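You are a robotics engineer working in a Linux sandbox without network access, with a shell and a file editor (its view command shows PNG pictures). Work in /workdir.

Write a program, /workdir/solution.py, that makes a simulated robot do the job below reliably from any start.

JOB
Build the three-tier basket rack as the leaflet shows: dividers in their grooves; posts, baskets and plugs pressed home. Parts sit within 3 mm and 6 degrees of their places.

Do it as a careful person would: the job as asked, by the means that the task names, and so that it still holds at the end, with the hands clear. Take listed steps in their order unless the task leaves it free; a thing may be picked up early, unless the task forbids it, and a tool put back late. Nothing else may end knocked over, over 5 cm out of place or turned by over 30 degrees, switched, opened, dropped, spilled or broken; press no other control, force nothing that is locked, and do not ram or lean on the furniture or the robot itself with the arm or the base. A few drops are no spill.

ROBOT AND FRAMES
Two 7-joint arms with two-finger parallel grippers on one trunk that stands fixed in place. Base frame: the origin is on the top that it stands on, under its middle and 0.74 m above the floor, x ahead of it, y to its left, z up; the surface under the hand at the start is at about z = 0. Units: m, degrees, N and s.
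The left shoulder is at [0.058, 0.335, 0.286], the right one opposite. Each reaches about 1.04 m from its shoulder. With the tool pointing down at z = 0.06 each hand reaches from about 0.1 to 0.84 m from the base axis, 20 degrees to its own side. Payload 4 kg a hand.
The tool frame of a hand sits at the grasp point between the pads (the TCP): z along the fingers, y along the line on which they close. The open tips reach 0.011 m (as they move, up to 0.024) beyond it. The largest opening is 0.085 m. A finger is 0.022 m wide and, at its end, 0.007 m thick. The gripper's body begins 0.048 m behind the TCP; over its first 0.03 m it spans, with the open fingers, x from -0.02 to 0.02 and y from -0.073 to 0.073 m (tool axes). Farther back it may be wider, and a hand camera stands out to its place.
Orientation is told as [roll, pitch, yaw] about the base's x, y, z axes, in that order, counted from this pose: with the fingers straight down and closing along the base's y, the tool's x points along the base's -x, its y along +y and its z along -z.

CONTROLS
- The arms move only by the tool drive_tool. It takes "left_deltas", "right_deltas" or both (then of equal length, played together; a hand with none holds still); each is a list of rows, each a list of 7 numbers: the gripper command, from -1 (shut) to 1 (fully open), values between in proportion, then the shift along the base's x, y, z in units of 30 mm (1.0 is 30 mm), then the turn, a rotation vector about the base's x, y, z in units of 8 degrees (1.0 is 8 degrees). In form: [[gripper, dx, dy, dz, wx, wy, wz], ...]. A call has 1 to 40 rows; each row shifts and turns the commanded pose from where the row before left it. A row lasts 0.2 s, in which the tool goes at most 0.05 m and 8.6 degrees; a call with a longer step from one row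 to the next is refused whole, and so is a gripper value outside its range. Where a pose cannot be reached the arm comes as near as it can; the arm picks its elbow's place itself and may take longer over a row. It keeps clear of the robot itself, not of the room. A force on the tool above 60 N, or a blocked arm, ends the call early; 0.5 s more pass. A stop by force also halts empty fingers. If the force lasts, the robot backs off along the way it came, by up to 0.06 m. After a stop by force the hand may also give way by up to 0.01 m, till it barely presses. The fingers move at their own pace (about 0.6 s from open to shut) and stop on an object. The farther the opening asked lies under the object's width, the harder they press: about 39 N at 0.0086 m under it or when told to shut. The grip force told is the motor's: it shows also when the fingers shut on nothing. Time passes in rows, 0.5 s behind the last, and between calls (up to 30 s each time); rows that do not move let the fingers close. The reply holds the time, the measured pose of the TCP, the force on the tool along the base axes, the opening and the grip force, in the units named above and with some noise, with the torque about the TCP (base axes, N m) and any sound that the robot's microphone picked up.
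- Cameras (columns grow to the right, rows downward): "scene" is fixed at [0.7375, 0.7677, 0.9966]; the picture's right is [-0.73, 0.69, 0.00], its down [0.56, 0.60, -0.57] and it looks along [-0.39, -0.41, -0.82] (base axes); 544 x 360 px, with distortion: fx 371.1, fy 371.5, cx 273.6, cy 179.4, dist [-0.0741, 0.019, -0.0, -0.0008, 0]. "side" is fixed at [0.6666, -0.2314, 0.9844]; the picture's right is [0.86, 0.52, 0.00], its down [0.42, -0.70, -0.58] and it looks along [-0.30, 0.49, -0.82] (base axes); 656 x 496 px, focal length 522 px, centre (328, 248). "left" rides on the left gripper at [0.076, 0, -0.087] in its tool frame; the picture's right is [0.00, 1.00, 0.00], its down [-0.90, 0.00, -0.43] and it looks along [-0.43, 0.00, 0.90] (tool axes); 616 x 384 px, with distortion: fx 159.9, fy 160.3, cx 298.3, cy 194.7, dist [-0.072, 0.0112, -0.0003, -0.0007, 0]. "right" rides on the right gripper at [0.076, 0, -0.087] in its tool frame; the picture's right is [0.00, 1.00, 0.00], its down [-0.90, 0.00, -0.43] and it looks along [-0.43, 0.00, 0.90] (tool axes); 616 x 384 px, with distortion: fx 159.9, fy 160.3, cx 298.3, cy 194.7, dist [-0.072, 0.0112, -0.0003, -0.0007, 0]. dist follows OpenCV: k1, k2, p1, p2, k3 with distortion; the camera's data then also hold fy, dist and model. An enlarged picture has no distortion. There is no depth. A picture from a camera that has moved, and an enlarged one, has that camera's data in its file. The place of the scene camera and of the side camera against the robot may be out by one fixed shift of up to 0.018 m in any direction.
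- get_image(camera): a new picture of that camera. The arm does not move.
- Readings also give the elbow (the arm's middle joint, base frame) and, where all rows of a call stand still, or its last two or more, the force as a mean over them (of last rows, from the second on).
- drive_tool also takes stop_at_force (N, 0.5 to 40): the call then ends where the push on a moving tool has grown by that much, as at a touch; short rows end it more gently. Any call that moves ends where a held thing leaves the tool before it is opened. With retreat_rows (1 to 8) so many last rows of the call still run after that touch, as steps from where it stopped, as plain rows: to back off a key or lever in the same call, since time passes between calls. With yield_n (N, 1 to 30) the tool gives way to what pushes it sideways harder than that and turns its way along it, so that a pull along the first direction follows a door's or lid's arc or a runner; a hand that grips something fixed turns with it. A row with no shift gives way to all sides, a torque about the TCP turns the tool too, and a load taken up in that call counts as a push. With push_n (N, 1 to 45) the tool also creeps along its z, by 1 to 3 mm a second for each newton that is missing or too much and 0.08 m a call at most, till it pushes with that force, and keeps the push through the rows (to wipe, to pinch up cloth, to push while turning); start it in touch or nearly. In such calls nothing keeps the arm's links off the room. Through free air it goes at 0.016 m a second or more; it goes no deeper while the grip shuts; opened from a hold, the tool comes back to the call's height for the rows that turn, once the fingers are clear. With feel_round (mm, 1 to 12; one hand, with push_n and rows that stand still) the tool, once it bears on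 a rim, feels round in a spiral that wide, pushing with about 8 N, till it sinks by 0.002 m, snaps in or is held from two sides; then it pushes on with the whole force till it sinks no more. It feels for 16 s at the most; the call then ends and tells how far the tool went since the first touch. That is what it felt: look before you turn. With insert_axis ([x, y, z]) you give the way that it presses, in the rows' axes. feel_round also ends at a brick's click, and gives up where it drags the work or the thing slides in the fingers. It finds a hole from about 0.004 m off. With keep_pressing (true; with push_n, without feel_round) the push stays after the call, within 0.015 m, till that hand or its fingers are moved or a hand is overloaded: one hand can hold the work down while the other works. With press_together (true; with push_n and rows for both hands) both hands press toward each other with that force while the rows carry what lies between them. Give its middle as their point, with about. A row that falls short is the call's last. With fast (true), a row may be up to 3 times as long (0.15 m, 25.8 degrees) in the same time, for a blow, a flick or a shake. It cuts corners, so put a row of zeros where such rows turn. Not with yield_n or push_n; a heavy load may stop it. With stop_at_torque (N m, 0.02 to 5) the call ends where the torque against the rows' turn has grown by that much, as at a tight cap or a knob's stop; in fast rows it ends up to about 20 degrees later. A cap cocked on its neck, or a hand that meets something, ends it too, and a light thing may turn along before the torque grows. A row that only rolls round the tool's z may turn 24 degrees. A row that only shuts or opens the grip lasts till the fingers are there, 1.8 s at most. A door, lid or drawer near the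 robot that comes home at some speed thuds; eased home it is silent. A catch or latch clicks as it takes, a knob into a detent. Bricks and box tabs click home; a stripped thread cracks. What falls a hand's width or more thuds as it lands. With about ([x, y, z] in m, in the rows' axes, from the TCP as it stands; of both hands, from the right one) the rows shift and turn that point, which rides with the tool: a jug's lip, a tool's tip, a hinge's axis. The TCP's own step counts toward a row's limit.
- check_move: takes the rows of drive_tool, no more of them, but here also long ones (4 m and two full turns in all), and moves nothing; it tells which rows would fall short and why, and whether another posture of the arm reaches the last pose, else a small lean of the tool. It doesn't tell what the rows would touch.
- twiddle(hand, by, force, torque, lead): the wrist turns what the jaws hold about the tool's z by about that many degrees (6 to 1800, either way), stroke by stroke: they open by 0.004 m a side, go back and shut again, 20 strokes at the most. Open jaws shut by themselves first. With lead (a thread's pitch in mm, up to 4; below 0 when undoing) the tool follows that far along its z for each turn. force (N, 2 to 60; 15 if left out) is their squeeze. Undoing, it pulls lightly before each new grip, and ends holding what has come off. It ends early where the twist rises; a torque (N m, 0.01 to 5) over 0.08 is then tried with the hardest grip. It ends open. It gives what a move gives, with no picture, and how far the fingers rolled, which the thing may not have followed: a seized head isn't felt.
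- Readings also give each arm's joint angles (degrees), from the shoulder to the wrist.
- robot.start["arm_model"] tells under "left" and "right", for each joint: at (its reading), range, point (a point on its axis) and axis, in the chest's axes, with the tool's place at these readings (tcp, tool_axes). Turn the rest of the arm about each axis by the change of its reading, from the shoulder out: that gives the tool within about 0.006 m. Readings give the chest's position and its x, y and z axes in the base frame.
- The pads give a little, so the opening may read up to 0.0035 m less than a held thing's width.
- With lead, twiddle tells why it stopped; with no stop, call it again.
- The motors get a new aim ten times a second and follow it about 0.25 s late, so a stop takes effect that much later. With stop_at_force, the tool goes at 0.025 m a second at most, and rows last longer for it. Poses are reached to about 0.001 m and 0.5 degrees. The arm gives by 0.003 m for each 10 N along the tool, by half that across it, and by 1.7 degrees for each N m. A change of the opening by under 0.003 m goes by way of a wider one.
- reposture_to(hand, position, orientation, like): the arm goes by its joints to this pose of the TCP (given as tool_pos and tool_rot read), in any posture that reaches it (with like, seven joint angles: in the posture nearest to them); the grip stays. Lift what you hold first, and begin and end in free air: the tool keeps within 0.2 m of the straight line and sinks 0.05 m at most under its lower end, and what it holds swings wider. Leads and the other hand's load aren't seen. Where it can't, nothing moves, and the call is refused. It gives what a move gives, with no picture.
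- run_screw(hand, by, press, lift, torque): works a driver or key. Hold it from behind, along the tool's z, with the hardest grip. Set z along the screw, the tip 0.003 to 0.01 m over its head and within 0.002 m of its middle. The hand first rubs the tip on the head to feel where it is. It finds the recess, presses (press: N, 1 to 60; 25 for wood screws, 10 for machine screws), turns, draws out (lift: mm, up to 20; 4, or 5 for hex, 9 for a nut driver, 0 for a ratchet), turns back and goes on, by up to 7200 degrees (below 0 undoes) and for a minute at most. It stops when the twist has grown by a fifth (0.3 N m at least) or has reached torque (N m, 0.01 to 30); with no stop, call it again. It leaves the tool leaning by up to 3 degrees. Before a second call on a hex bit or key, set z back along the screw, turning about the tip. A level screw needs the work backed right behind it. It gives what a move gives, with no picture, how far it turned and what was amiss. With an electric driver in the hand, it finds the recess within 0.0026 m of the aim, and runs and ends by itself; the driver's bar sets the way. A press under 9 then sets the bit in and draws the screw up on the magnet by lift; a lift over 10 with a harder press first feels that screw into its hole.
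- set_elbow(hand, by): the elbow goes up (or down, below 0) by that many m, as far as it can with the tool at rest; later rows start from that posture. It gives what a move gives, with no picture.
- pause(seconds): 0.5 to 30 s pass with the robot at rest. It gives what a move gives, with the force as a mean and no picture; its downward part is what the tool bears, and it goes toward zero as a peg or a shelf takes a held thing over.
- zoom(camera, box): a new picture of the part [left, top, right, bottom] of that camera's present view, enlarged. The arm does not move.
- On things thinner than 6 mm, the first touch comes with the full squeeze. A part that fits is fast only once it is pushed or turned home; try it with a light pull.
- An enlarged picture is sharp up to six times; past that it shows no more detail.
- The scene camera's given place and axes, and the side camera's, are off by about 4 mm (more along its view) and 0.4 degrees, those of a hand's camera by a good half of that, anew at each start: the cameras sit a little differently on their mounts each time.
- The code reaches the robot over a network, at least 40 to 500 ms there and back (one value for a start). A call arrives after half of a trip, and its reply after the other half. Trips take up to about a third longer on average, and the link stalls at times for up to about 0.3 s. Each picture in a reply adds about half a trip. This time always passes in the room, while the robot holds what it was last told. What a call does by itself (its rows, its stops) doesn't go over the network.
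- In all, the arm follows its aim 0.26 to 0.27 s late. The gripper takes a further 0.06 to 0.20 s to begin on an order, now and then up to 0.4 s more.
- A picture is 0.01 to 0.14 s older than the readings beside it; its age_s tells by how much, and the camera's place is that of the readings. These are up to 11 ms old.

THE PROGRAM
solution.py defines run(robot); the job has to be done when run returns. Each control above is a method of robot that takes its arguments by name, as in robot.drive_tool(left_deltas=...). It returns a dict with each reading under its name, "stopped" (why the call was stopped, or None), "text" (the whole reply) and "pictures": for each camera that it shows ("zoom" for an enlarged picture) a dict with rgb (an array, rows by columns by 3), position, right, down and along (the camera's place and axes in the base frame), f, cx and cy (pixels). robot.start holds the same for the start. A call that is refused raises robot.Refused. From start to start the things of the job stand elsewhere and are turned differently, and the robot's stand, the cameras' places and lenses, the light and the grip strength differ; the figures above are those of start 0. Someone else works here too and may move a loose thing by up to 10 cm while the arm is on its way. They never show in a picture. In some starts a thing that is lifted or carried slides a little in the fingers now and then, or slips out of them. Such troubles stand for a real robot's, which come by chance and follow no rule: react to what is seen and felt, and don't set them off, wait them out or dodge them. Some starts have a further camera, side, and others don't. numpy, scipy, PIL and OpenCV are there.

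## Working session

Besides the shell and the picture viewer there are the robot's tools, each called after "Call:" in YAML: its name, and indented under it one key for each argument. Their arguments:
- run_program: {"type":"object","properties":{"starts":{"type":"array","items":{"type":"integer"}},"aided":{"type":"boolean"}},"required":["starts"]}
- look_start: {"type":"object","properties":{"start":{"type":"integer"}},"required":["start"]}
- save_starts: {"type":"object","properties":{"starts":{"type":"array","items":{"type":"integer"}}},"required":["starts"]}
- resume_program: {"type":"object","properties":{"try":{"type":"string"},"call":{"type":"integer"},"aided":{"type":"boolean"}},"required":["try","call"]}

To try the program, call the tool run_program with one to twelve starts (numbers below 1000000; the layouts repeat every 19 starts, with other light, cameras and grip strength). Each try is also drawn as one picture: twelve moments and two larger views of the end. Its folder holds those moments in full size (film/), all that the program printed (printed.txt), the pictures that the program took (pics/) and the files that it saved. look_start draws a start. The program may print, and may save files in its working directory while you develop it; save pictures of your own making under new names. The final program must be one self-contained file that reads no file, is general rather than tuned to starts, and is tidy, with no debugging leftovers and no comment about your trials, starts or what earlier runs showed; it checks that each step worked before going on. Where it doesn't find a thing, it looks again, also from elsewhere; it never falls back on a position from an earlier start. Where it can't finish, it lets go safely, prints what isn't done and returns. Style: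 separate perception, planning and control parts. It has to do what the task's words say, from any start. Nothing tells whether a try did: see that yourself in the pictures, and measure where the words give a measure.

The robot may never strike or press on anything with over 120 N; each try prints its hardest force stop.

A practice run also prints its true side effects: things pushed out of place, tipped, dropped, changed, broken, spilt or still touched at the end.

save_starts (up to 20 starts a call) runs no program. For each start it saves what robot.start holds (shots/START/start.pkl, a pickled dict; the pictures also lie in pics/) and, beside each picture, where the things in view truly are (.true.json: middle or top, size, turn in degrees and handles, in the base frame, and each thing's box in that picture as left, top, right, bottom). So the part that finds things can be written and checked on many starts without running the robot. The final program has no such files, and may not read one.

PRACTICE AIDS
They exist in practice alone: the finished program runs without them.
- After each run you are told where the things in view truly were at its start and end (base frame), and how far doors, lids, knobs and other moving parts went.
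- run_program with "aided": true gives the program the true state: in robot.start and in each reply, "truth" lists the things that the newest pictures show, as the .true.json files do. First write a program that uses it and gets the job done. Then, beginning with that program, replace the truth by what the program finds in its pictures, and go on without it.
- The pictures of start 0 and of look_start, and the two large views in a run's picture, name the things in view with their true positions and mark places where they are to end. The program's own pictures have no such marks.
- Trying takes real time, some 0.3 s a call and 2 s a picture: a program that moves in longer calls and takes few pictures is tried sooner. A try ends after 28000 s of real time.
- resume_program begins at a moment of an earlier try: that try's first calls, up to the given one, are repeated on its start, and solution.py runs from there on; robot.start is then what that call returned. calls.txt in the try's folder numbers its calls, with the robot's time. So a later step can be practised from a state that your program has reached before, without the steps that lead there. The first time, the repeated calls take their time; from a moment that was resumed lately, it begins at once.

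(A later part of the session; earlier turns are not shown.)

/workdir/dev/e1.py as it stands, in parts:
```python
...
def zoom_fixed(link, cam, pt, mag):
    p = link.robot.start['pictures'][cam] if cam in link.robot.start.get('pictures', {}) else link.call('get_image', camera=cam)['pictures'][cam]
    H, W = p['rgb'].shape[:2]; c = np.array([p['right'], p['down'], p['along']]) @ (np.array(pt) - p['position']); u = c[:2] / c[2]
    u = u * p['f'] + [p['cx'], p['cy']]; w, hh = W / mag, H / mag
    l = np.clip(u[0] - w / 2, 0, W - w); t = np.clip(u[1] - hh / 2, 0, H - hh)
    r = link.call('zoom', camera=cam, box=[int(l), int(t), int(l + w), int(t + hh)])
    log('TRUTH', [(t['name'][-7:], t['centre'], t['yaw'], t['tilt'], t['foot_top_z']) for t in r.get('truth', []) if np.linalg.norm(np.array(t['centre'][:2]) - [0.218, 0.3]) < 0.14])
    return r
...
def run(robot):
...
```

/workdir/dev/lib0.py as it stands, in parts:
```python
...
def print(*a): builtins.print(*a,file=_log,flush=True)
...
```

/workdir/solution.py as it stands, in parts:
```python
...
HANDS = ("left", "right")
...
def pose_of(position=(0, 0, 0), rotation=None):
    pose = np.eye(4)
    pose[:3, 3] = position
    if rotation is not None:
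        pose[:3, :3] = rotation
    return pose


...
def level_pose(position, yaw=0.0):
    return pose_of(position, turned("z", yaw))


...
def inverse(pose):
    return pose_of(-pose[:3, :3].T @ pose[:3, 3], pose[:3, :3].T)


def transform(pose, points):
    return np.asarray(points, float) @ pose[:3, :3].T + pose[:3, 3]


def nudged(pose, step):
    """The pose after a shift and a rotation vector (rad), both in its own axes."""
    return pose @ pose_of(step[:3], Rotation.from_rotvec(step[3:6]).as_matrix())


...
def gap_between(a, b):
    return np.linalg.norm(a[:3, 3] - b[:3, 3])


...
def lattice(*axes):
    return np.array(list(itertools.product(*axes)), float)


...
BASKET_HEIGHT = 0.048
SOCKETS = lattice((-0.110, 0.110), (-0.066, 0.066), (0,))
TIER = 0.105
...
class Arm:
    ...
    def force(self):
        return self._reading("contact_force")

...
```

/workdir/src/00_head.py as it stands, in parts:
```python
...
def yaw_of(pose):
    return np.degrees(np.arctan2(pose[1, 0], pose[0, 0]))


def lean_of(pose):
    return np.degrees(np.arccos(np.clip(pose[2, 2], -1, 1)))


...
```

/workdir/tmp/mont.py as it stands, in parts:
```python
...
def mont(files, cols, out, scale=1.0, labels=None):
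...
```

```bash
cd /workdir
cat > src/20_perception.py <<'EOF'
# ======================================================================================
# Perception: parts' poses from pictures
# ======================================================================================

class View:
    """An undistorted picture. mount is the correction of its camera's pose, shared by all its pictures."""

    def __init__(self, picture, mount):
        self.rgb = np.asarray(picture["rgb"], np.uint8)
        axes = Rotation.from_matrix(np.column_stack([picture["right"], picture["down"], picture["along"]]))
        self.told = pose_of(picture["position"], axes.as_matrix())
        self.mount = mount
        self.focal = np.array([picture["f"], picture.get("fy", picture["f"])], float)
        self.centre = np.array([picture["cx"], picture["cy"]], float)
        self.size = np.array(self.rgb.shape[1::-1])

    @property
    def pose(self):
        return nudged(self.told, self.mount)

    def project(self, points, pose=None):
        local = transform(inverse(self.pose if pose is None else pose), points)
        return local[..., :2] / np.maximum(local[..., 2:], 1e-3) * self.focal + self.centre

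    def sees(self, points, border=2):
        pixels = self.project(points)
        return ((pixels > border) & (pixels < self.size - 1 - border)).all(-1)

    def on_plane(self, pixels, height):
        """Where the pixels' rays meet the level plane."""
        pose, pixels = self.pose, np.asarray(pixels, float)
        rays = np.concatenate([(pixels - self.centre) / self.focal, np.ones_like(pixels[..., :1])], -1) @ pose[:3, :3].T
        return pose[:3, 3] + rays * (height - pose[2, 3]) / np.minimum(rays[..., 2:], -0.05)

    def flatten(self, image, plane, half, grain):
        """The image as it lies on the x-y plane of a pose; outside the picture it is nan."""
        xs, ys = (np.arange(-round(h / grain), round(h / grain) + 1) * grain for h in half)
        points = np.stack(np.broadcast_arrays(xs[None], ys[:, None], 0.0), -1)
        return sample(image, self.project(transform(plane, points)), np.nan), points


def sample(image, pixels, outside=0.0):
    grid = np.ascontiguousarray(pixels, np.float32).reshape(-1, pixels.shape[-2], 2)
    pieces = [cv2.remap(image, grid[i:i + 30000], None, cv2.INTER_LINEAR, borderMode=cv2.BORDER_CONSTANT,
                        borderValue=(outside,) * 4) for i in range(0, len(grid), 30000)]
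    return np.concatenate(pieces).reshape(pixels.shape[:-1] + image.shape[2:])


def colourfulness(view, colour):
    """How strongly each pixel shows a basket's colour, whatever its brightness."""
    rgb = cv2.GaussianBlur(view.rgb.astype(np.float32), (0, 0), 0.5)
    weights = {"blue": (-1, 0, 1), "pink": (0.8, -2, 1.2), "yellow": (-0.6, 1.6, -1)}[colour]
    return rgb @ np.float32(weights) / (rgb.sum(2) + 40)


def disc(radius):
    return cv2.getStructuringElement(cv2.MORPH_ELLIPSE, (2 * int(radius) + 1,) * 2)


# --- Baskets: found by colour and outline, measured by the holes in their floors ---

FLOOR_LEVEL = -0.046
HOLE_PITCH = np.array([0.01347, 0.01321])
HOLE_CELLS = np.array([cell for cell in lattice(range(15), range(8)) if tuple(cell) not in ((7, 3), (7, 4))])
HOLES = np.column_stack([(HOLE_CELLS - (7, 3.5)) * HOLE_PITCH, np.full(len(HOLE_CELLS), FLOOR_LEVEL)])
_CORNER = 0.012 * np.array([(np.cos(a), np.sin(a), 0) for a in np.arange(12) * np.pi / 6])
BASKET_HULL = np.vstack([(SOCKETS[:, None] + _CORNER + (0, 0, z)).reshape(-1, 3) for z in (0, -0.022)]
                        + [lattice((-0.106, 0.106), (-0.060, 0.060), (-BASKET_HEIGHT,))])


def basket_outlines(view, colour, top):
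    """Level poses of baskets whose outlines fit patches of the colour, the best first."""
    score = colourfulness(view, colour)
    mask = (score > max(0.07, 0.42 * np.percentile(score, 99))).astype(np.uint8)
    mask = cv2.morphologyEx(cv2.morphologyEx(mask, cv2.MORPH_OPEN, disc(1)), cv2.MORPH_CLOSE, disc(1))
    ways = np.array([(np.cos(a), np.sin(a)) for a in np.arange(48) * np.pi / 24]).T
    found = []
    for contour in cv2.findContours(mask, cv2.RETR_EXTERNAL, cv2.CHAIN_APPROX_SIMPLE)[0]:
        if cv2.contourArea(contour) < 1500:
            continue
        pixels = contour[:, 0].astype(float)
        middle, sides, angle = cv2.minAreaRect(np.float32(view.on_plane(pixels, top)[:, :2] * 1000))
        if not (170 < max(sides) < 340 and 110 < min(sides) < 240):
            continue
        extents = pixels @ ways
        inside = ((pixels > 1) & (pixels < view.size - 2)).all(1)[extents.argmax(0)]

        def misfit(x):
            hull = view.project(transform(level_pose((x[0], x[1], top), x[2]), BASKET_HULL))
            return ((hull @ ways).max(0) - extents.max(0)) * inside

        guess = [middle[0] / 1000, middle[1] / 1000, angle + (0 if sides[0] > sides[1] else 90)]
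        fit = least_squares(misfit, guess, loss="cauchy", f_scale=2.0, x_scale=(0.001, 0.001, 0.5))
        found.append((np.abs(fit.fun).mean(), level_pose((fit.x[0], fit.x[1], top), fit.x[2])))
    return [pose for _, pose in sorted(found, key=lambda entry: entry[0])]


def hole_spots(view, colour, pose):
    """The middles of what look like floor holes, in the frame of a basket at about this pose."""
    grain = 0.0006
    flat, points = view.flatten(colourfulness(view, colour), pose @ pose_of((0, 0, FLOOR_LEVEL)), (0.135, 0.085), grain)
    flat = np.nan_to_num(flat, nan=-1.0)
    window = np.ones((25, 25), np.uint8)
    solid = cv2.morphologyEx(cv2.GaussianBlur(flat, (0, 0), 1.0), cv2.MORPH_CLOSE, window)
    open_ = np.maximum(cv2.morphologyEx(cv2.GaussianBlur(flat, (0, 0), 2.0), cv2.MORPH_OPEN, window), 0)
    mask = (solid > 0.04) & (solid - flat > np.maximum(0.5 * (solid - open_), 0.025))
    mask = cv2.morphologyEx(mask.astype(np.uint8), cv2.MORPH_OPEN, disc(2))
    _, _, stats, middles = cv2.connectedComponentsWithStats(mask, connectivity=4)
    sides, areas = stats[:, 2:4] * grain, stats[:, 4] * grain ** 2
    good = (sides.min(1) > 0.0048) & (sides.max(1) < 0.0122) & (areas > 0.62 * sides.prod(1))
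    if good.any():
        good &= areas > 0.68 * np.median(areas[good])
    return np.column_stack([points[0, 0, :2] + middles[good] * grain, np.full(good.sum(), FLOOR_LEVEL)])


def _largest_lattice(spots):
    """The largest group of spots that are each other's neighbours in the floor's grid, with their cells."""
    steps = (spots[None, :, :2] - spots[:, None, :2]) / HOLE_PITCH
    cells = np.round(steps)
    linked = (np.abs(cells).sum(2) == 1) & (np.linalg.norm(steps - cells, axis=2) < 0.25)
    best, left = {}, set(range(len(spots)))
    while left:
        queue = [left.pop()]
        group = {queue[0]: np.zeros(2)}
        for i in queue:
            for j in left.intersection(np.flatnonzero(linked[i]).tolist()):
                group[j] = group[i] + cells[i, j]
                left.remove(j)
                queue.append(j)
        best = max(best, group, key=len)
    return np.array(list(best)), np.array(list(best.values()))


@dataclass
class Sighting:
    """Floor holes of a basket, matched to pixels of a view."""
    view: View
    holes: np.ndarray
    pixels: np.ndarray
    pose: np.ndarray


FREE = (0.02, 0.02, 0.02, 0.15, 0.15, 0.15)
STANDING = (0.02, 0.02, 0.002, 0.006, 0.006, 0.15)


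def _fit_holes(view, pose, holes, pixels, doubt):
    camera = view.pose

    def misfit(step):
        return np.r_[(view.project(transform(nudged(pose, step), holes), camera) - pixels).ravel(), 0.3 * step / doubt]

    return nudged(pose, least_squares(misfit, np.zeros(6), loss="soft_l1", f_scale=0.5, x_scale=0.001, max_nfev=25).x)


def _matched(view, pose, pixels, within):
    """The floor holes that have a spot within so many m, and those spots' pixels."""
    local = inverse(pose)
    eye, camera = transform(local, view.pose[:3, 3]), local @ view.pose
    rays = np.column_stack([(pixels - view.centre) / view.focal, np.ones(len(pixels))]) @ camera[:3, :3].T
    spots = eye + rays * (FLOOR_LEVEL - eye[2]) / rays[:, 2:]
    gaps = np.linalg.norm(HOLES[:, None] - spots[None], axis=2)
    near = gaps.min(1) < within
    return HOLES[near], pixels[gaps.argmin(1)[near]]


def sight_basket(view, colour, guess, doubt=STANDING, fewest=16):
    """A basket's exact pose near a guess, or None."""
    spots = hole_spots(view, colour, guess)
    if len(spots) < fewest:
        return None
    pixels = view.project(transform(guess, spots))
    members, cells = _largest_lattice(spots)
    if len(members) < 8:
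        return None
    cells += np.round(np.median(spots[members, :2] / HOLE_PITCH + (7, 3.5) - cells, axis=0))
    holes = np.column_stack([(cells - (7, 3.5)) * HOLE_PITCH, spots[members, 2]])
    pose = _fit_holes(view, guess, holes, pixels[members], doubt)
    options = [pose @ pose_of((*(shift * HOLE_PITCH), 0)) for shift in lattice(range(-2, 3), range(-1, 2))]
    pose = max(options, key=lambda option: len(_matched(view, option, pixels, 0.003)[0]) - gap_between(option, guess) / 0.009)
    for within in (0.003, 0.0012):
        holes, matches = _matched(view, pose, pixels, within)
        if len(holes) < fewest:
            return None
        pose = _fit_holes(view, pose, holes, matches, doubt)
        if within == 0.003:
            pixels = view.project(transform(pose, hole_spots(view, colour, pose)))
            if len(pixels) < fewest:
                return None
    return Sighting(view, holes, matches, pose) if np.ptp(holes[:, :2], axis=0).min() > 0.025 else None


def calibrate(sightings, mounts):
    """Corrects the cameras' mounts in place from sightings of one basket that stood still; gives its pose."""
    pose = sightings[0].pose
    which = [[sighting.view.mount is mount for mount in mounts].index(True) for sighting in sightings]
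    mount_doubt = np.tile([0.002] * 3 + [0.004] * 3, len(mounts))
    view_doubt = np.tile([0.0003] * 3 + [0.0007] * 3, len(sightings))

    def misfit(x):
        basket = nudged(pose, x[:6])
        shared, own = x[6:6 + len(mount_doubt)], x[6 + len(mount_doubt):]
        errors = [0.3 * shared / mount_doubt, 0.3 * own / view_doubt, 0.3 * x[3:5] / 0.002]
        for sighting, i, extra in zip(sightings, which, own.reshape(-1, 6)):
            camera = nudged(sighting.view.told, shared[6 * i:6 * i + 6] + extra)
            misses = (sighting.view.project(transform(basket, sighting.holes), camera) - sighting.pixels).ravel()
            errors.append(0.5 * misses / (1 + (misses / 0.7) ** 2) ** 0.25)
        return np.concatenate(errors)

    x = least_squares(misfit, np.zeros(6 + len(mount_doubt) + len(view_doubt)), x_scale=0.001, max_nfev=12).x
    for i, mount in enumerate(mounts):
        mount[:] = x[6 + 6 * i:12 + 6 * i]
    return nudged(pose, x[:6])


EOF
cat > dev/off.py <<'EOF'
"""offline helpers"""
import glob,os,pickle,sys,time
exec(''.join(open(f).read() for f in sorted(glob.glob('/workdir/src/*.py'))))
sys.path.insert(0,'/workdir/tmp'); from mont import mont
np.set_printoptions(suppress=True,precision=4,linewidth=170)
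def load(path,mounts=None):
    p=pickle.load(open(path+'.pkl','rb'))
    if p.get('rgb') is None: p['rgb']=cv2.imread(path+'.png')[:,:,::-1].copy()
    cam=p.get('camera') or p.get('hand')
    v=View(p,mounts[cam] if mounts and cam in mounts else np.zeros(6)); v.raw=p; v.name=os.path.basename(path); v.cam=cam; return v
def draw(v,pts,col=(255,0,0),im=None,s=2,px=False):
    if im is None: im=cv2.resize(v.rgb[:,:,::-1],None,fx=s,fy=s,interpolation=cv2.INTER_CUBIC)
    for u in (pts if px else v.project(pts)).reshape(-1,2):
        if np.abs(u).max()<5000: cv2.circle(im,(int((u[0]+.5)*s),int((u[1]+.5)*s)),1,col[::-1],-1)
    return im
def ps(P): return f'{(P[:3,3]*1000).round(1)} {Rotation.from_matrix(P[:3,:3]).as_euler("xyz",degrees=True).round(2)}'
EOF
cat > tmp/t2.py <<'EOF'
exec(open('dev/off.py').read())
for d in ['runs/008_start0/','runs/008_start3/']:
    M={h:np.zeros(6) for h in HANDS}; S=[]
    for f in sorted(glob.glob(d+'?b*.pkl')):
        v=load(f[:-4],M); t=time.time(); o=basket_outlines(v,'blue',0.072)
        s=sight_basket(v,'blue',level_pose((0.222,0.295,0.072),93))
        print(v.name,ps(o[0]) if o else None,'|',s and (len(s.holes),ps(s.pose),np.abs(v.project(transform(s.pose,s.holes))-s.pixels).mean().round(2).item()),round(time.time()-t,2))
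        if s: S.append(s)
    t=time.time(); P=calibrate(S,list(M.values())); print(ps(P),{h:np.r_[m[:3]*1000,np.degrees(m[3:])].round(2) for h,m in M.items()},time.time()-t)
    for s in S: print(ps(sight_basket(s.view,'blue',P).pose), ps(sight_basket(s.view,'blue',P,FREE).pose))
for n in ('b0','b1','b2'):
    v=load('runs/009_start7/'+n); s=sight_basket(v,'pink',level_pose((0.218,-0.005,0.06+(0 if n!='b2' else v.raw['tool'][0][2]-0.05)),90),FREE); print(n,v.raw['tool'][0],s and (len(s.holes),ps(s.pose)))
for n in range(6):
    v=load(f'runs/007_start0/ly{n}'); o=basket_outlines(v,'yellow',0.06); s=sight_basket(v,'yellow',level_pose((0.218,0.605,0.06),90)); print(n,o and ps(o[0]),s and (len(s.holes),ps(s.pose)))
EOF
python tmp/t2.py
```

```text
lb0 [216.9 303.4  72. ] [ 0.    0.   90.48] | (115, '[218.1 300.2  68.8] [-0.29 -0.1  90.07]', 0.19) 0.26
lb1 [217.8 299.6  72. ] [ 0.    0.   90.07] | (111, '[220.2 300.   68.8] [ 1.32 -0.11 90.13]', 0.21) 0.16
lb2 [216.8 300.8  72. ] [ 0.    0.   90.64] | (99, '[216.6 300.2  69.4] [-0.71 -0.09 90.15]', 0.23) 0.14
lb3 [219.7 296.1  72. ] [ 0.    0.   90.72] | (117, '[219.2 299.5  68.8] [-0.35  0.42 90.12]', 0.19) 0.15
lb4 [218.1 300.   72. ] [ 0.    0.   90.11] | (115, '[220.1 300.3  68.2] [ 0.74 -0.12 90.11]', 0.19) 0.14
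lb5 [219.3 298.8  72. ] [ 0.    0.   90.33] | (117, '[217.5 299.8  68.3] [-0.62  0.5  90.11]', 0.21) 0.15
rb0 [218.3 297.5  72. ] [ 0.    0.   89.47] | (117, '[218.9 300.   68.5] [-0.13 -0.33 90.11]', 0.18) 0.16
rb1 [218.8 302.5  72. ] [ 0.    0.   90.65] | (113, '[219.5 298.3  68.4] [-0.22  0.07 90.1 ]', 0.19) 0.14
rb2 [215.8 296.8  72. ] [ 0.    0.   90.09] | (112, '[217.6 297.4  68.7] [ 0.48 -0.04 90.06]', 0.2) 0.16
rb3 [216.4 304.5  72. ] [ 0.    0.   89.95] | (99, '[216.8 302.8  69. ] [-0.05 -0.08 90.05]', 0.17) 0.16
rb4 [218.  297.9  72. ] [ 0.    0.   89.72] | (118, '[218.3 300.2  68.3] [-0.02 -0.21 90.1 ]', 0.14) 0.15
[218.3 299.4  72.8] [-0.16 -0.04 89.97] {'left': array([ 0.47,  1.69, -3.62, -0.11, -0.01,  0.14]), 'right': array([-1.05,  0.91, -4.34, -0.05, -0.09,  0.08])} 1.1030502319335938
[218.7 299.8  72.8] [-0.35 -0.01 89.94] [218.7 299.8  72.8] [-0.37 -0.03 89.94]
[219.8 299.5  72.9] [ 1.45 -0.07 90.  ] [219.8 299.5  72.9] [ 1.45 -0.07 90.  ]
[217.7 299.7  73.4] [-0.58  0.   90.04] [217.7 299.7  73.4] [-0.6   0.01 90.04]
[218.6 299.9  72.8] [-0.28  0.28 89.99] [218.6 300.   72.8] [-0.31  0.29 89.99]
[219.4 299.6  72.3] [ 0.68 -0.12 89.96] [219.5 299.6  72.3] [ 0.74 -0.15 89.96]
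[218.2 300.3  72.3] [-0.69  0.5  89.97] [218.1 300.3  72.3] [-0.81  0.51 89.98]
[218.2 298.8  72.9] [-0.14 -0.26 90.  ] [218.2 298.8  72.9] [-0.15 -0.26 90.  ]
[218.3 299.2  72.7] [-0.19  0.11 89.98] [218.2 299.2  72.7] [-0.21  0.11 89.98]
[218.5 298.7  73.1] [ 0.51 -0.07 89.95] [218.5 298.7  73.1] [ 0.53 -0.07 89.95]
[218.2 299.9  72.3] [-0.06 -0.15 89.91] [218.2 299.9  72.3] [-0.07 -0.15 89.91]
[217.6 298.9  72.6] [-0.03 -0.17 89.99] [217.6 298.9  72.6] [-0.08 -0.17 89.99]
lb0 [218.1 303.7  72. ] [ 0.    0.   89.64] | (117, '[218.3 300.9  70.1] [-0.12 -0.16 89.96]', 0.15) 0.14
lb1 [219.1 299.6  72. ] [ 0.  0. 90.] | (114, '[221.3 300.   70.1] [ 1.21  0.08 90.  ]', 0.19) 0.2
lb2 [218.5 299.8  72. ] [ 0.    0.   90.17] | (103, '[218.3 299.9  70.4] [-0.66  0.13 90.07]', 0.24) 0.25
lb3 [219.9 295.3  72. ] [ 0.   0.  90.5] | (118, '[219.8 298.2  70.3] [-0.06  0.22 89.99]', 0.17) 0.22
lb4 [219.4 299.7  72. ] [ 0.    0.   89.97] | (117, '[221.4 299.9  69.7] [ 0.73  0.   90.  ]', 0.15) 0.22
lb5 [218.1 298.9  72. ] [ 0.    0.   90.13] | (118, '[217.2 299.4  69.9] [-0.38  0.23 89.98]', 0.15) 0.23
rb0 [218.6 297.8  72. ] [ 0.    0.   89.94] | (117, '[217.6 297.7  70.6] [-0.53 -0.24 89.96]', 0.15) 0.22
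rb1 [216.1 301.   72. ] [ 0.    0.   90.05] | (112, '[217.1 299.2  71.1] [ 0.14  0.24 89.89]', 0.19) 0.22
rb2 [217.2 300.2  72. ] [ 0.  0. 90.] | (114, '[218.3 299.9  71.5] [ 0.49 -0.34 89.89]', 0.19) 0.21
rb3 [218.1 301.7  72. ] [ 0.    0.   89.96] | (99, '[218.8 300.1  70.8] [-0.17 -0.55 89.84]', 0.16) 0.22
rb4 [218.9 297.7  72. ] [ 0.    0.   90.01] | (118, '[217.8 297.5  70.5] [-0.37 -0.08 89.91]', 0.12) 0.22
[218.5 299.2  72.8] [-0.06 -0.09 89.76] {'left': array([ 1.13,  1.94, -1.86, -0.11, -0.16,  0.15]), 'right': array([ 0.49,  1.95, -1.18,  0.26,  0.08,  0.21])} 1.153852939605713
[219.1 299.5  72.7] [-0.02 -0.04 89.75] [219.1 299.5  72.7] [ 0.01 -0.04 89.75]
[219.9 299.4  72.7] [ 1.32  0.01 89.8 ] [219.9 299.4  72.7] [ 1.31  0.   89.8 ]
[217.9 299.3  73.3] [-0.59  0.12 89.84] [217.9 299.3  73.3] [-0.59  0.12 89.84]
[219.1 299.7  72.8] [-0.09  0.11 89.78] [219.1 299.7  72.8] [-0.1   0.11 89.78]
[219.9 299.5  72.3] [ 0.82 -0.06 89.79] [219.9 299.5  72.3] [ 0.9  -0.05 89.79]
[218.8 299.6  72.5] [-0.35  0.34 89.77] [218.8 299.6  72.5] [-0.35  0.33 89.77]
[218.  298.7  72.5] [-0.28 -0.39 89.79] [218.  298.7  72.5] [-0.28 -0.39 89.79]
[218.3 299.   73. ] [ 0.02  0.   89.73] [218.3 299.   73. ] [ 0.01 -0.   89.73]
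[218.1 298.9  73.1] [ 0.2  -0.18 89.73] [218.1 299.   73.1] [ 0.19 -0.17 89.73]
[217.9 299.6  72.2] [ 0.06 -0.31 89.77] [217.9 299.6  72.2] [ 0.06 -0.31 89.77]
[217.8 298.7  72.4] [-0.19 -0.28 89.75] [217.8 298.7  72.4] [-0.2  -0.28 89.75]
b0 [ 0.1463 -0.0037  0.052 ] (56, '[219.6  -4.8  60. ] [-0.21  0.02 90.17]')
b1 [ 0.1465 -0.0036  0.0524] (62, '[212.9  -5.1  59.3] [-0.34  0.09 90.11]')Traceback (most recent call last):
  File "/workdir/tmp/t2.py", line 12, in <module>
    v=load('runs/009_start7/'+n); s=sight_basket(v,'pink',level_pose((0.218,-0.005,0.06+(0 if n!='b2' else v.raw['tool'][0][2]-0.05)),90),FREE); print(n,v.raw['tool'][0],s and (len(s.holes),ps(s.pose)))
                                                                                                           ~~~~~^^^^^^^^
KeyError: 'tool'
```

```bash
cd /workdir && cat > tmp/t3.py <<'EOF'
exec(open('dev/off.py').read())
SS=[]
for d in ['runs/008_start0/','runs/008_start3/']:
    M={h:np.zeros(6) for h in HANDS}; S=[]
    for f in sorted(glob.glob(d+'?b*.pkl')):
        v=load(f[:-4],M); s=sight_basket(v,'blue',level_pose((0.222,0.295,0.072),93)); S.append(s)
        if d.endswith('0/'): print(v.name,v.told[:3,3],v.told[:3,2],v.focal,v.centre)
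    SS.append(S)
    def mis(x,extra):
        B=nudged(level_pose((0.218,0.3,0.072),90),x[:6]); E=[0.3*x[6:18]/np.tile([0.003]*3+[0.005]*3,2),0.3*x[28:]/np.tile([0.0003]*3+[0.0007]*3,len(S))]
        e=x[18:28]*extra; E.append(x[18:28]*0.1)
        for k,s in enumerate(S):
            i=0 if s.view.cam=='left' else 1
            H=s.holes*(1+e[0],1+e[1],1); H[:,2]+=e[2]*(H[:,0]/0.1)**2+e[3]*(H[:,1]/0.05)**2
            c=transform(inverse(nudged(s.view.told,x[6+6*i:12+6*i]+x[28+6*k:34+6*k])),transform(B,H)); u=c[:,:2]/c[:,2:]
            u=u*(1+e[4+i]+e[6+i]*(u*u).sum(1,keepdims=True))*(1,1+e[8+i])
            E.append(0.5*(u*s.view.focal+s.view.centre-s.pixels).ravel())
        return np.concatenate(E)
    for name,extra in [('none',[0]*10),('pitch',[1,1]+[0]*8),('dome',[1,1,1,1]+[0]*6),('f',[1,1,0,0,1,1,0,0,0,0]),('fk',[1,1,0,0,1,1,1,1,0,0]),('all',[1]*10)]:
        r=least_squares(mis,np.zeros(28+6*len(S)),args=(np.array(extra),),x_scale=0.001,loss='soft_l1',f_scale=0.2,max_nfev=15)
        print(name,round(r.cost,2),(r.x[:3]*1000).round(1),np.degrees(r.x[3:6]).round(2),'m',(r.x[6:9]*1000).round(1),(r.x[12:15]*1000).round(1),'e',r.x[18:28].round(4))
ims=[]
for s in SS[0][:4]:
    im=draw(s.view,s.pixels,px=True); P=level_pose((0.2183,0.2994,0.0728),90)
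    pr=s.view.project(transform(s.pose,s.holes))
    for a,b in zip(pr,s.pixels): cv2.line(im,tuple(int(2*x+1) for x in a),tuple(int(2*x+1) for x in a+(b-a)*15),(0,255,255),1)
    ims.append(im[100:700,200:1100])
mont(ims,2,'tmp/m.png')
EOF
python tmp/t3.py
```

```text
lb0 [0.241  0.3152 0.3073] [-0.0019 -0.4272 -0.9041] [285.5 285.5] [338.9 320.9]
lb1 [0.286  0.3011 0.2977] [-0.4289 -0.0083 -0.9033] [289.4 289.4] [307.5 251.1]
lb2 [0.3414 0.3017 0.2261] [-0.7125 -0.0124 -0.7015] [289.3 289.3] [309.7 253.1]
lb3 [0.2417 0.2837 0.3068] [-0.0049  0.4311 -0.9023] [285.2 285.2] [278.  321.3]
lb4 [0.2859 0.3009 0.3871] [-0.4274 -0.0051 -0.9041] [287.9 287.9] [307.5 273.3]
lb5 [0.2302 0.3258 0.3377] [ 0.4012 -0.1483 -0.9039] [284.5 284.5] [342.6 344.3]
rb0 [0.1944 0.2487 0.2972] [ 0.4296 -0.0001 -0.903 ] [285.5 285.5] [236.  309.4]
rb1 [0.2197 0.3148 0.2967] [-0.0012 -0.4308 -0.9024] [285.3 285.3] [309.5 321.1]
rb2 [0.2757 0.2799 0.2969] [-0.4339 -0.006  -0.901 ] [288.6 288.6] [335.6 265.1]
rb3 [0.22   0.1098 0.2077] [-0.      0.8235 -0.5674] [291.2 291.2] [305.4 222.6]
rb4 [0.1948 0.2489 0.3669] [ 0.4292  0.0033 -0.9032] [285.2 285.2] [252.9 317.4]
none 18.47 [-0.5 -0.5  1.2] [-0.03 -0.   -0.09] m [ 0.4  1.9 -3.9] [-0.9  1.3 -4.6] e [-0. -0.  0.  0.  0. -0.  0.  0. -0. -0.]
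pitch 18.07 [-0.4 -0.5  1. ] [ 0.04  0.03 -0.13] m [ 0.4  2.  -4.2] [-1.   1.3 -4.8] e [ 0.0019 -0.0005  0.      0.      0.     -0.     -0.      0.      0.     -0.    ]
dome 17.42 [-0.4 -0.5  0.6] [ 0.04  0.05 -0.12] m [ 0.3  2.1 -4. ] [-1.   1.3 -4.6] e [ 0.0013 -0.001   0.0006  0.0004  0.     -0.     -0.      0.     -0.      0.    ]
f 17.98 [-0.4 -0.4  1.1] [ 0.03  0.03 -0.1 ] m [ 0.4  2.5 -3.6] [-1.1  1.5 -5.9] e [ 0.0038  0.0014 -0.      0.     -0.0045  0.002   0.     -0.      0.      0.    ]
fk 17.78 [-0.4 -0.5  0.4] [-0.    0.05 -0.11] m [ 0.3  2.3 -3.9] [-1.1  1.1 -5.8] e [-0.002  -0.0041  0.      0.      0.004   0.0091  0.0053  0.0048 -0.     -0.    ]
all 17.14 [-0.5 -0.6 -0.2] [ 0.03  0.03 -0.12] m [ 0.3  1.4 -3.8] [-1.  -0.  -5.3] e [-0.0021 -0.0046  0.0005  0.0004  0.0039  0.0078  0.0028  0.0012  0.0018  0.0028]
none 15.49 [-0.8 -0.6  1.4] [-0.02 -0.07 -0.22] m [ 1.1  2.4 -2.3] [ 0.8  2.8 -1.6] e [-0.  0.  0.  0. -0.  0.  0. -0.  0.  0.]
pitch 15.06 [-0.7 -0.6  1.1] [ 0.06 -0.03 -0.27] m [ 1.1  2.5 -2.5] [ 0.6  2.6 -1.7] e [ 0.0019 -0.0004 -0.      0.     -0.      0.     -0.     -0.      0.      0.    ]
dome 14.19 [-0.7 -0.6  0.6] [ 0.07 -0.01 -0.26] m [ 1.1  2.5 -2.3] [ 0.6  2.6 -1.5] e [ 0.0015 -0.0007  0.0007  0.0005  0.      0.     -0.      0.      0.      0.    ]
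f 15.0 [-0.7 -0.6  1.3] [ 0.05 -0.03 -0.27] m [ 1.1  3.  -2.1] [ 0.6  2.9 -2.2] e [ 0.0041  0.0017 -0.     -0.     -0.004  -0.0008 -0.     -0.     -0.     -0.    ]
fk 14.82 [-0.7 -0.7  0.7] [ 0.02  0.01 -0.24] m [ 1.   2.7 -2.2] [ 0.6  2.8 -2.7] e [-0.0004 -0.0025  0.      0.      0.002   0.0065  0.0035  0.0053 -0.      0.    ]
all 13.99 [-0.7 -0.7  0.1] [ 0.05 -0.02 -0.24] m [ 1.   2.  -2.1] [ 0.6  1.8 -2. ] e [ 0.0001 -0.0024  0.0006  0.0005  0.0012  0.004   0.001   0.0013  0.0015  0.0021]
```

View /workdir/tmp/m.png

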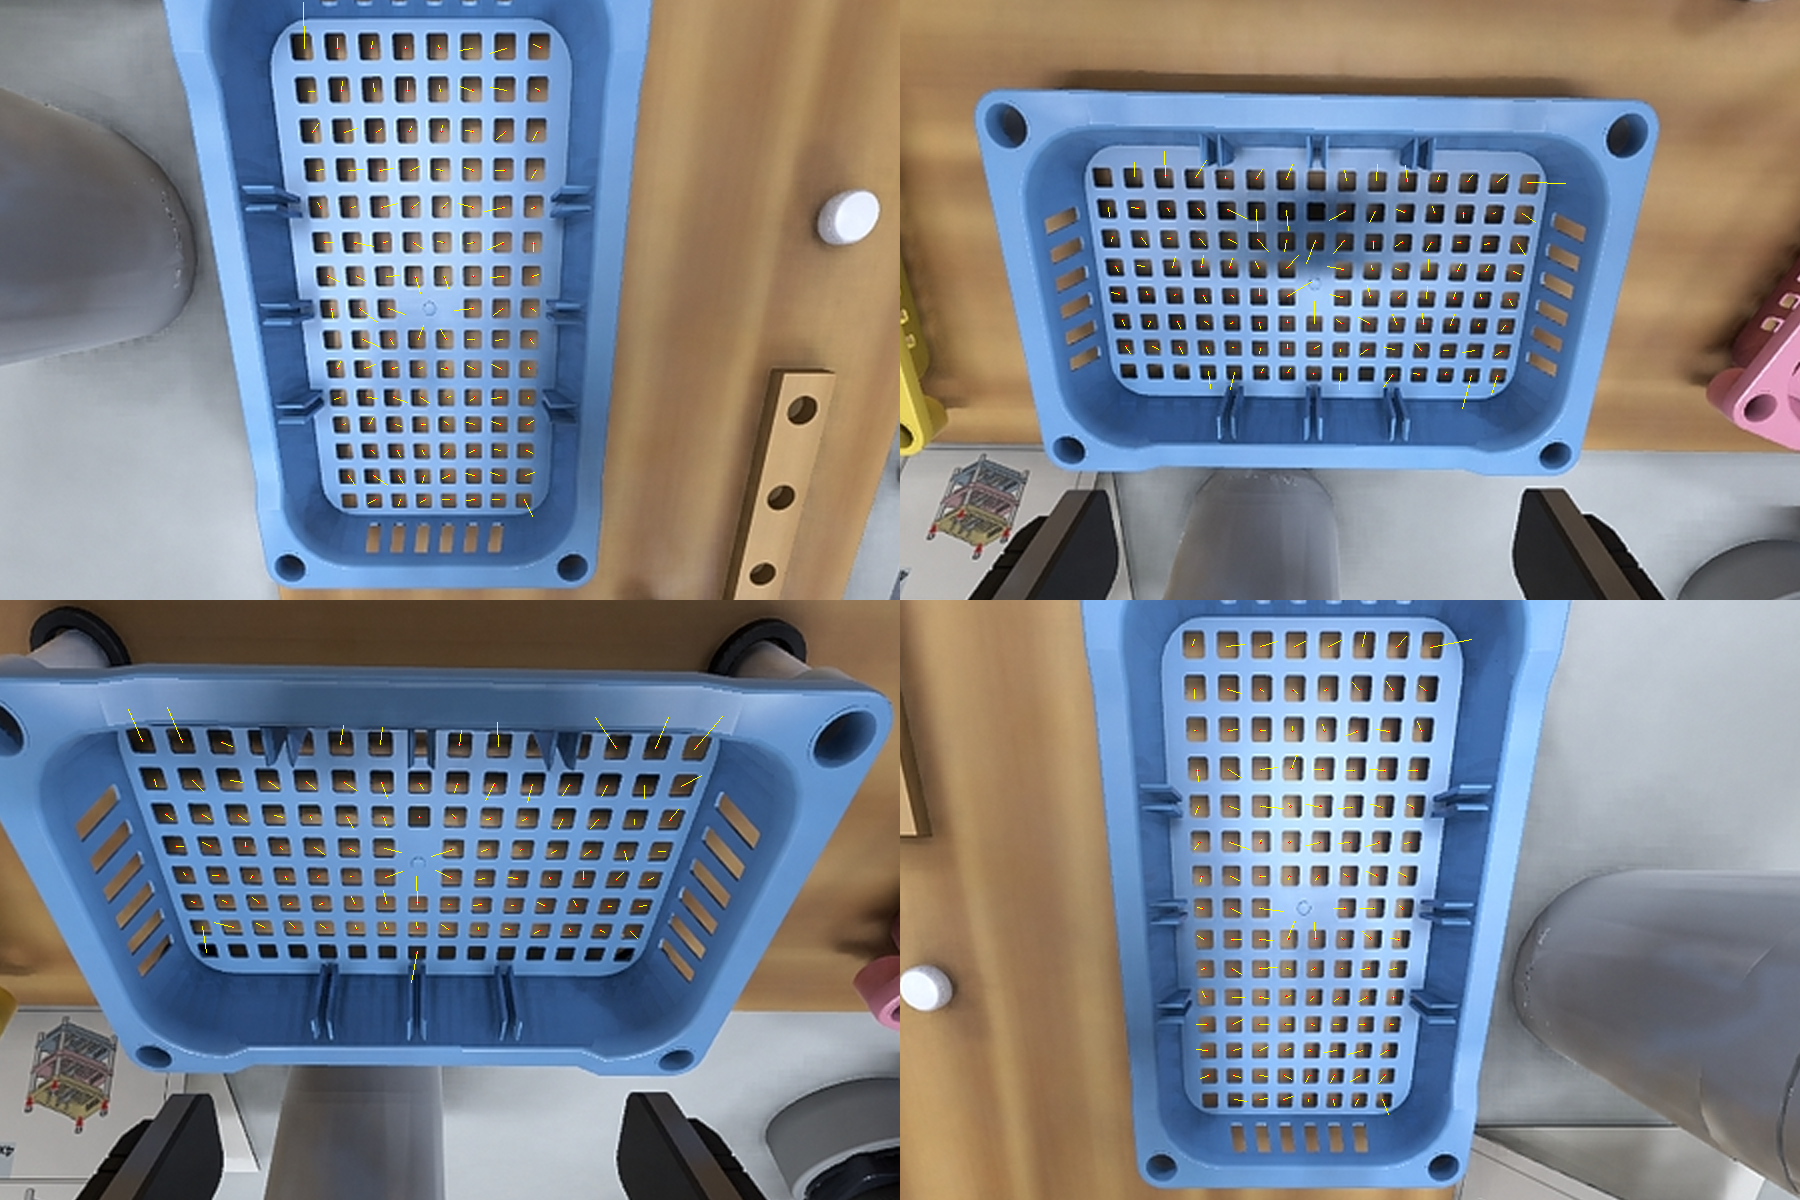

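```bash
cd /workdir && python - <<'EOF'
s=open('src/20_perception.py').read()
s=s.replace("""    mask = (solid > 0.04) &""","""    known = np.float32(solid > 0.04)
    solid, open_ = (cv2.GaussianBlur(level * known, (0, 0), SM) / np.maximum(cv2.GaussianBlur(known, (0, 0), SM), 1e-3)
                    for level in (solid, open_))
    mask = (known > 0) &""")
s=s.replace("STANDING = (0.02, 0.02, 0.002, 0.006, 0.006, 0.15)","STANDING = (0.02, 0.02, 0.0003, 0.0002, 0.0002, 0.15)")
s=s.replace("np.tile([0.002] * 3 + [0.004] * 3, len(mounts))","np.tile([0.002, 0.002, 0.004] + [0.004] * 3, len(mounts))")
s=s.replace("0.3 * x[3:5] / 0.002]","0.3 * x[3:5] / 0.0003]").replace("    pose = sightings[0].pose\n","    pose = level_pose(sightings[0].pose[:3, 3], yaw_of(sightings[0].pose))\n")
s=s.replace("HOLE_PITCH = np.array([0.01347, 0.01321])","HOLE_PITCH = np.array([0.01349, 0.01320])")
open('src/20_perception.py','w').write(s)
EOF
cat > tmp/t2.py <<'EOF'
exec(open('dev/off.py').read())
for SM in (0.5,5,9,15,25):
  out=[]
  for d in ['runs/008_start0/','runs/008_start3/']:
    M={h:np.zeros(6) for h in HANDS}; S=[]
    for f in sorted(glob.glob(d+'?b*.pkl')):
        v=load(f[:-4],M); s=sight_basket(v,'blue',level_pose((0.222,0.295,0.072),93),FREE); S.append(s)
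    P=calibrate(S,list(M.values()))
    F=[sight_basket(s.view,'blue',P,FREE) for s in S]; G=[sight_basket(s.view,'blue',P) for s in S]
    print(SM,ps(P),'n',np.mean([len(s.holes) for s in F]).round(),'res',np.mean([np.abs(s.view.project(transform(s.pose,s.holes))-s.pixels).mean() for s in F]).round(3),'tilt',np.mean([lean_of(s.pose) for s in F]).round(2),'std',(np.std([s.pose[:3,3] for s in G],0)*1000).round(2),np.std([yaw_of(s.pose) for s in G]).round(2))
EOF
python tmp/t2.py
```

```text
0.5 [218.4 299.5  73.4] [ 0.    0.   89.94] n 112.0 res 0.186 tilt 0.52 std [0.38 0.36 0.32] 0.03
0.5 [218.5 299.3  72.9] [ 0.   -0.   89.74] n 113.0 res 0.163 tilt 0.46 std [0.51 0.21 0.26] 0.02
5 [218.4 299.4  73.3] [ 0.    0.   89.94] n 111.0 res 0.181 tilt 0.53 std [0.38 0.35 0.32] 0.03
5 [218.5 299.3  72.8] [ 0.   -0.   89.75] n 111.0 res 0.165 tilt 0.5 std [0.51 0.21 0.23] 0.02
9 [218.4 299.4  73.4] [ 0.    0.   89.95] n 111.0 res 0.188 tilt 0.57 std [0.38 0.36 0.3 ] 0.02
9 [218.5 299.3  72.8] [ 0.   -0.   89.75] n 109.0 res 0.17 tilt 0.52 std [0.51 0.21 0.18] 0.02
15 [218.4 299.4  73.4] [ 0.    0.   89.94] n 106.0 res 0.187 tilt 0.55 std [0.37 0.36 0.29] 0.02
15 [218.5 299.3  72.9] [ 0.   -0.   89.75] n 104.0 res 0.165 tilt 0.52 std [0.51 0.21 0.2 ] 0.03
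25 [218.4 299.4  73.5] [-0.    0.   89.92] n 104.0 res 0.174 tilt 0.56 std [0.36 0.38 0.3 ] 0.03
25 [218.5 299.3  73. ] [ 0.    0.   89.74] n 102.0 res 0.155 tilt 0.57 std [0.52 0.23 0.22] 0.02
```

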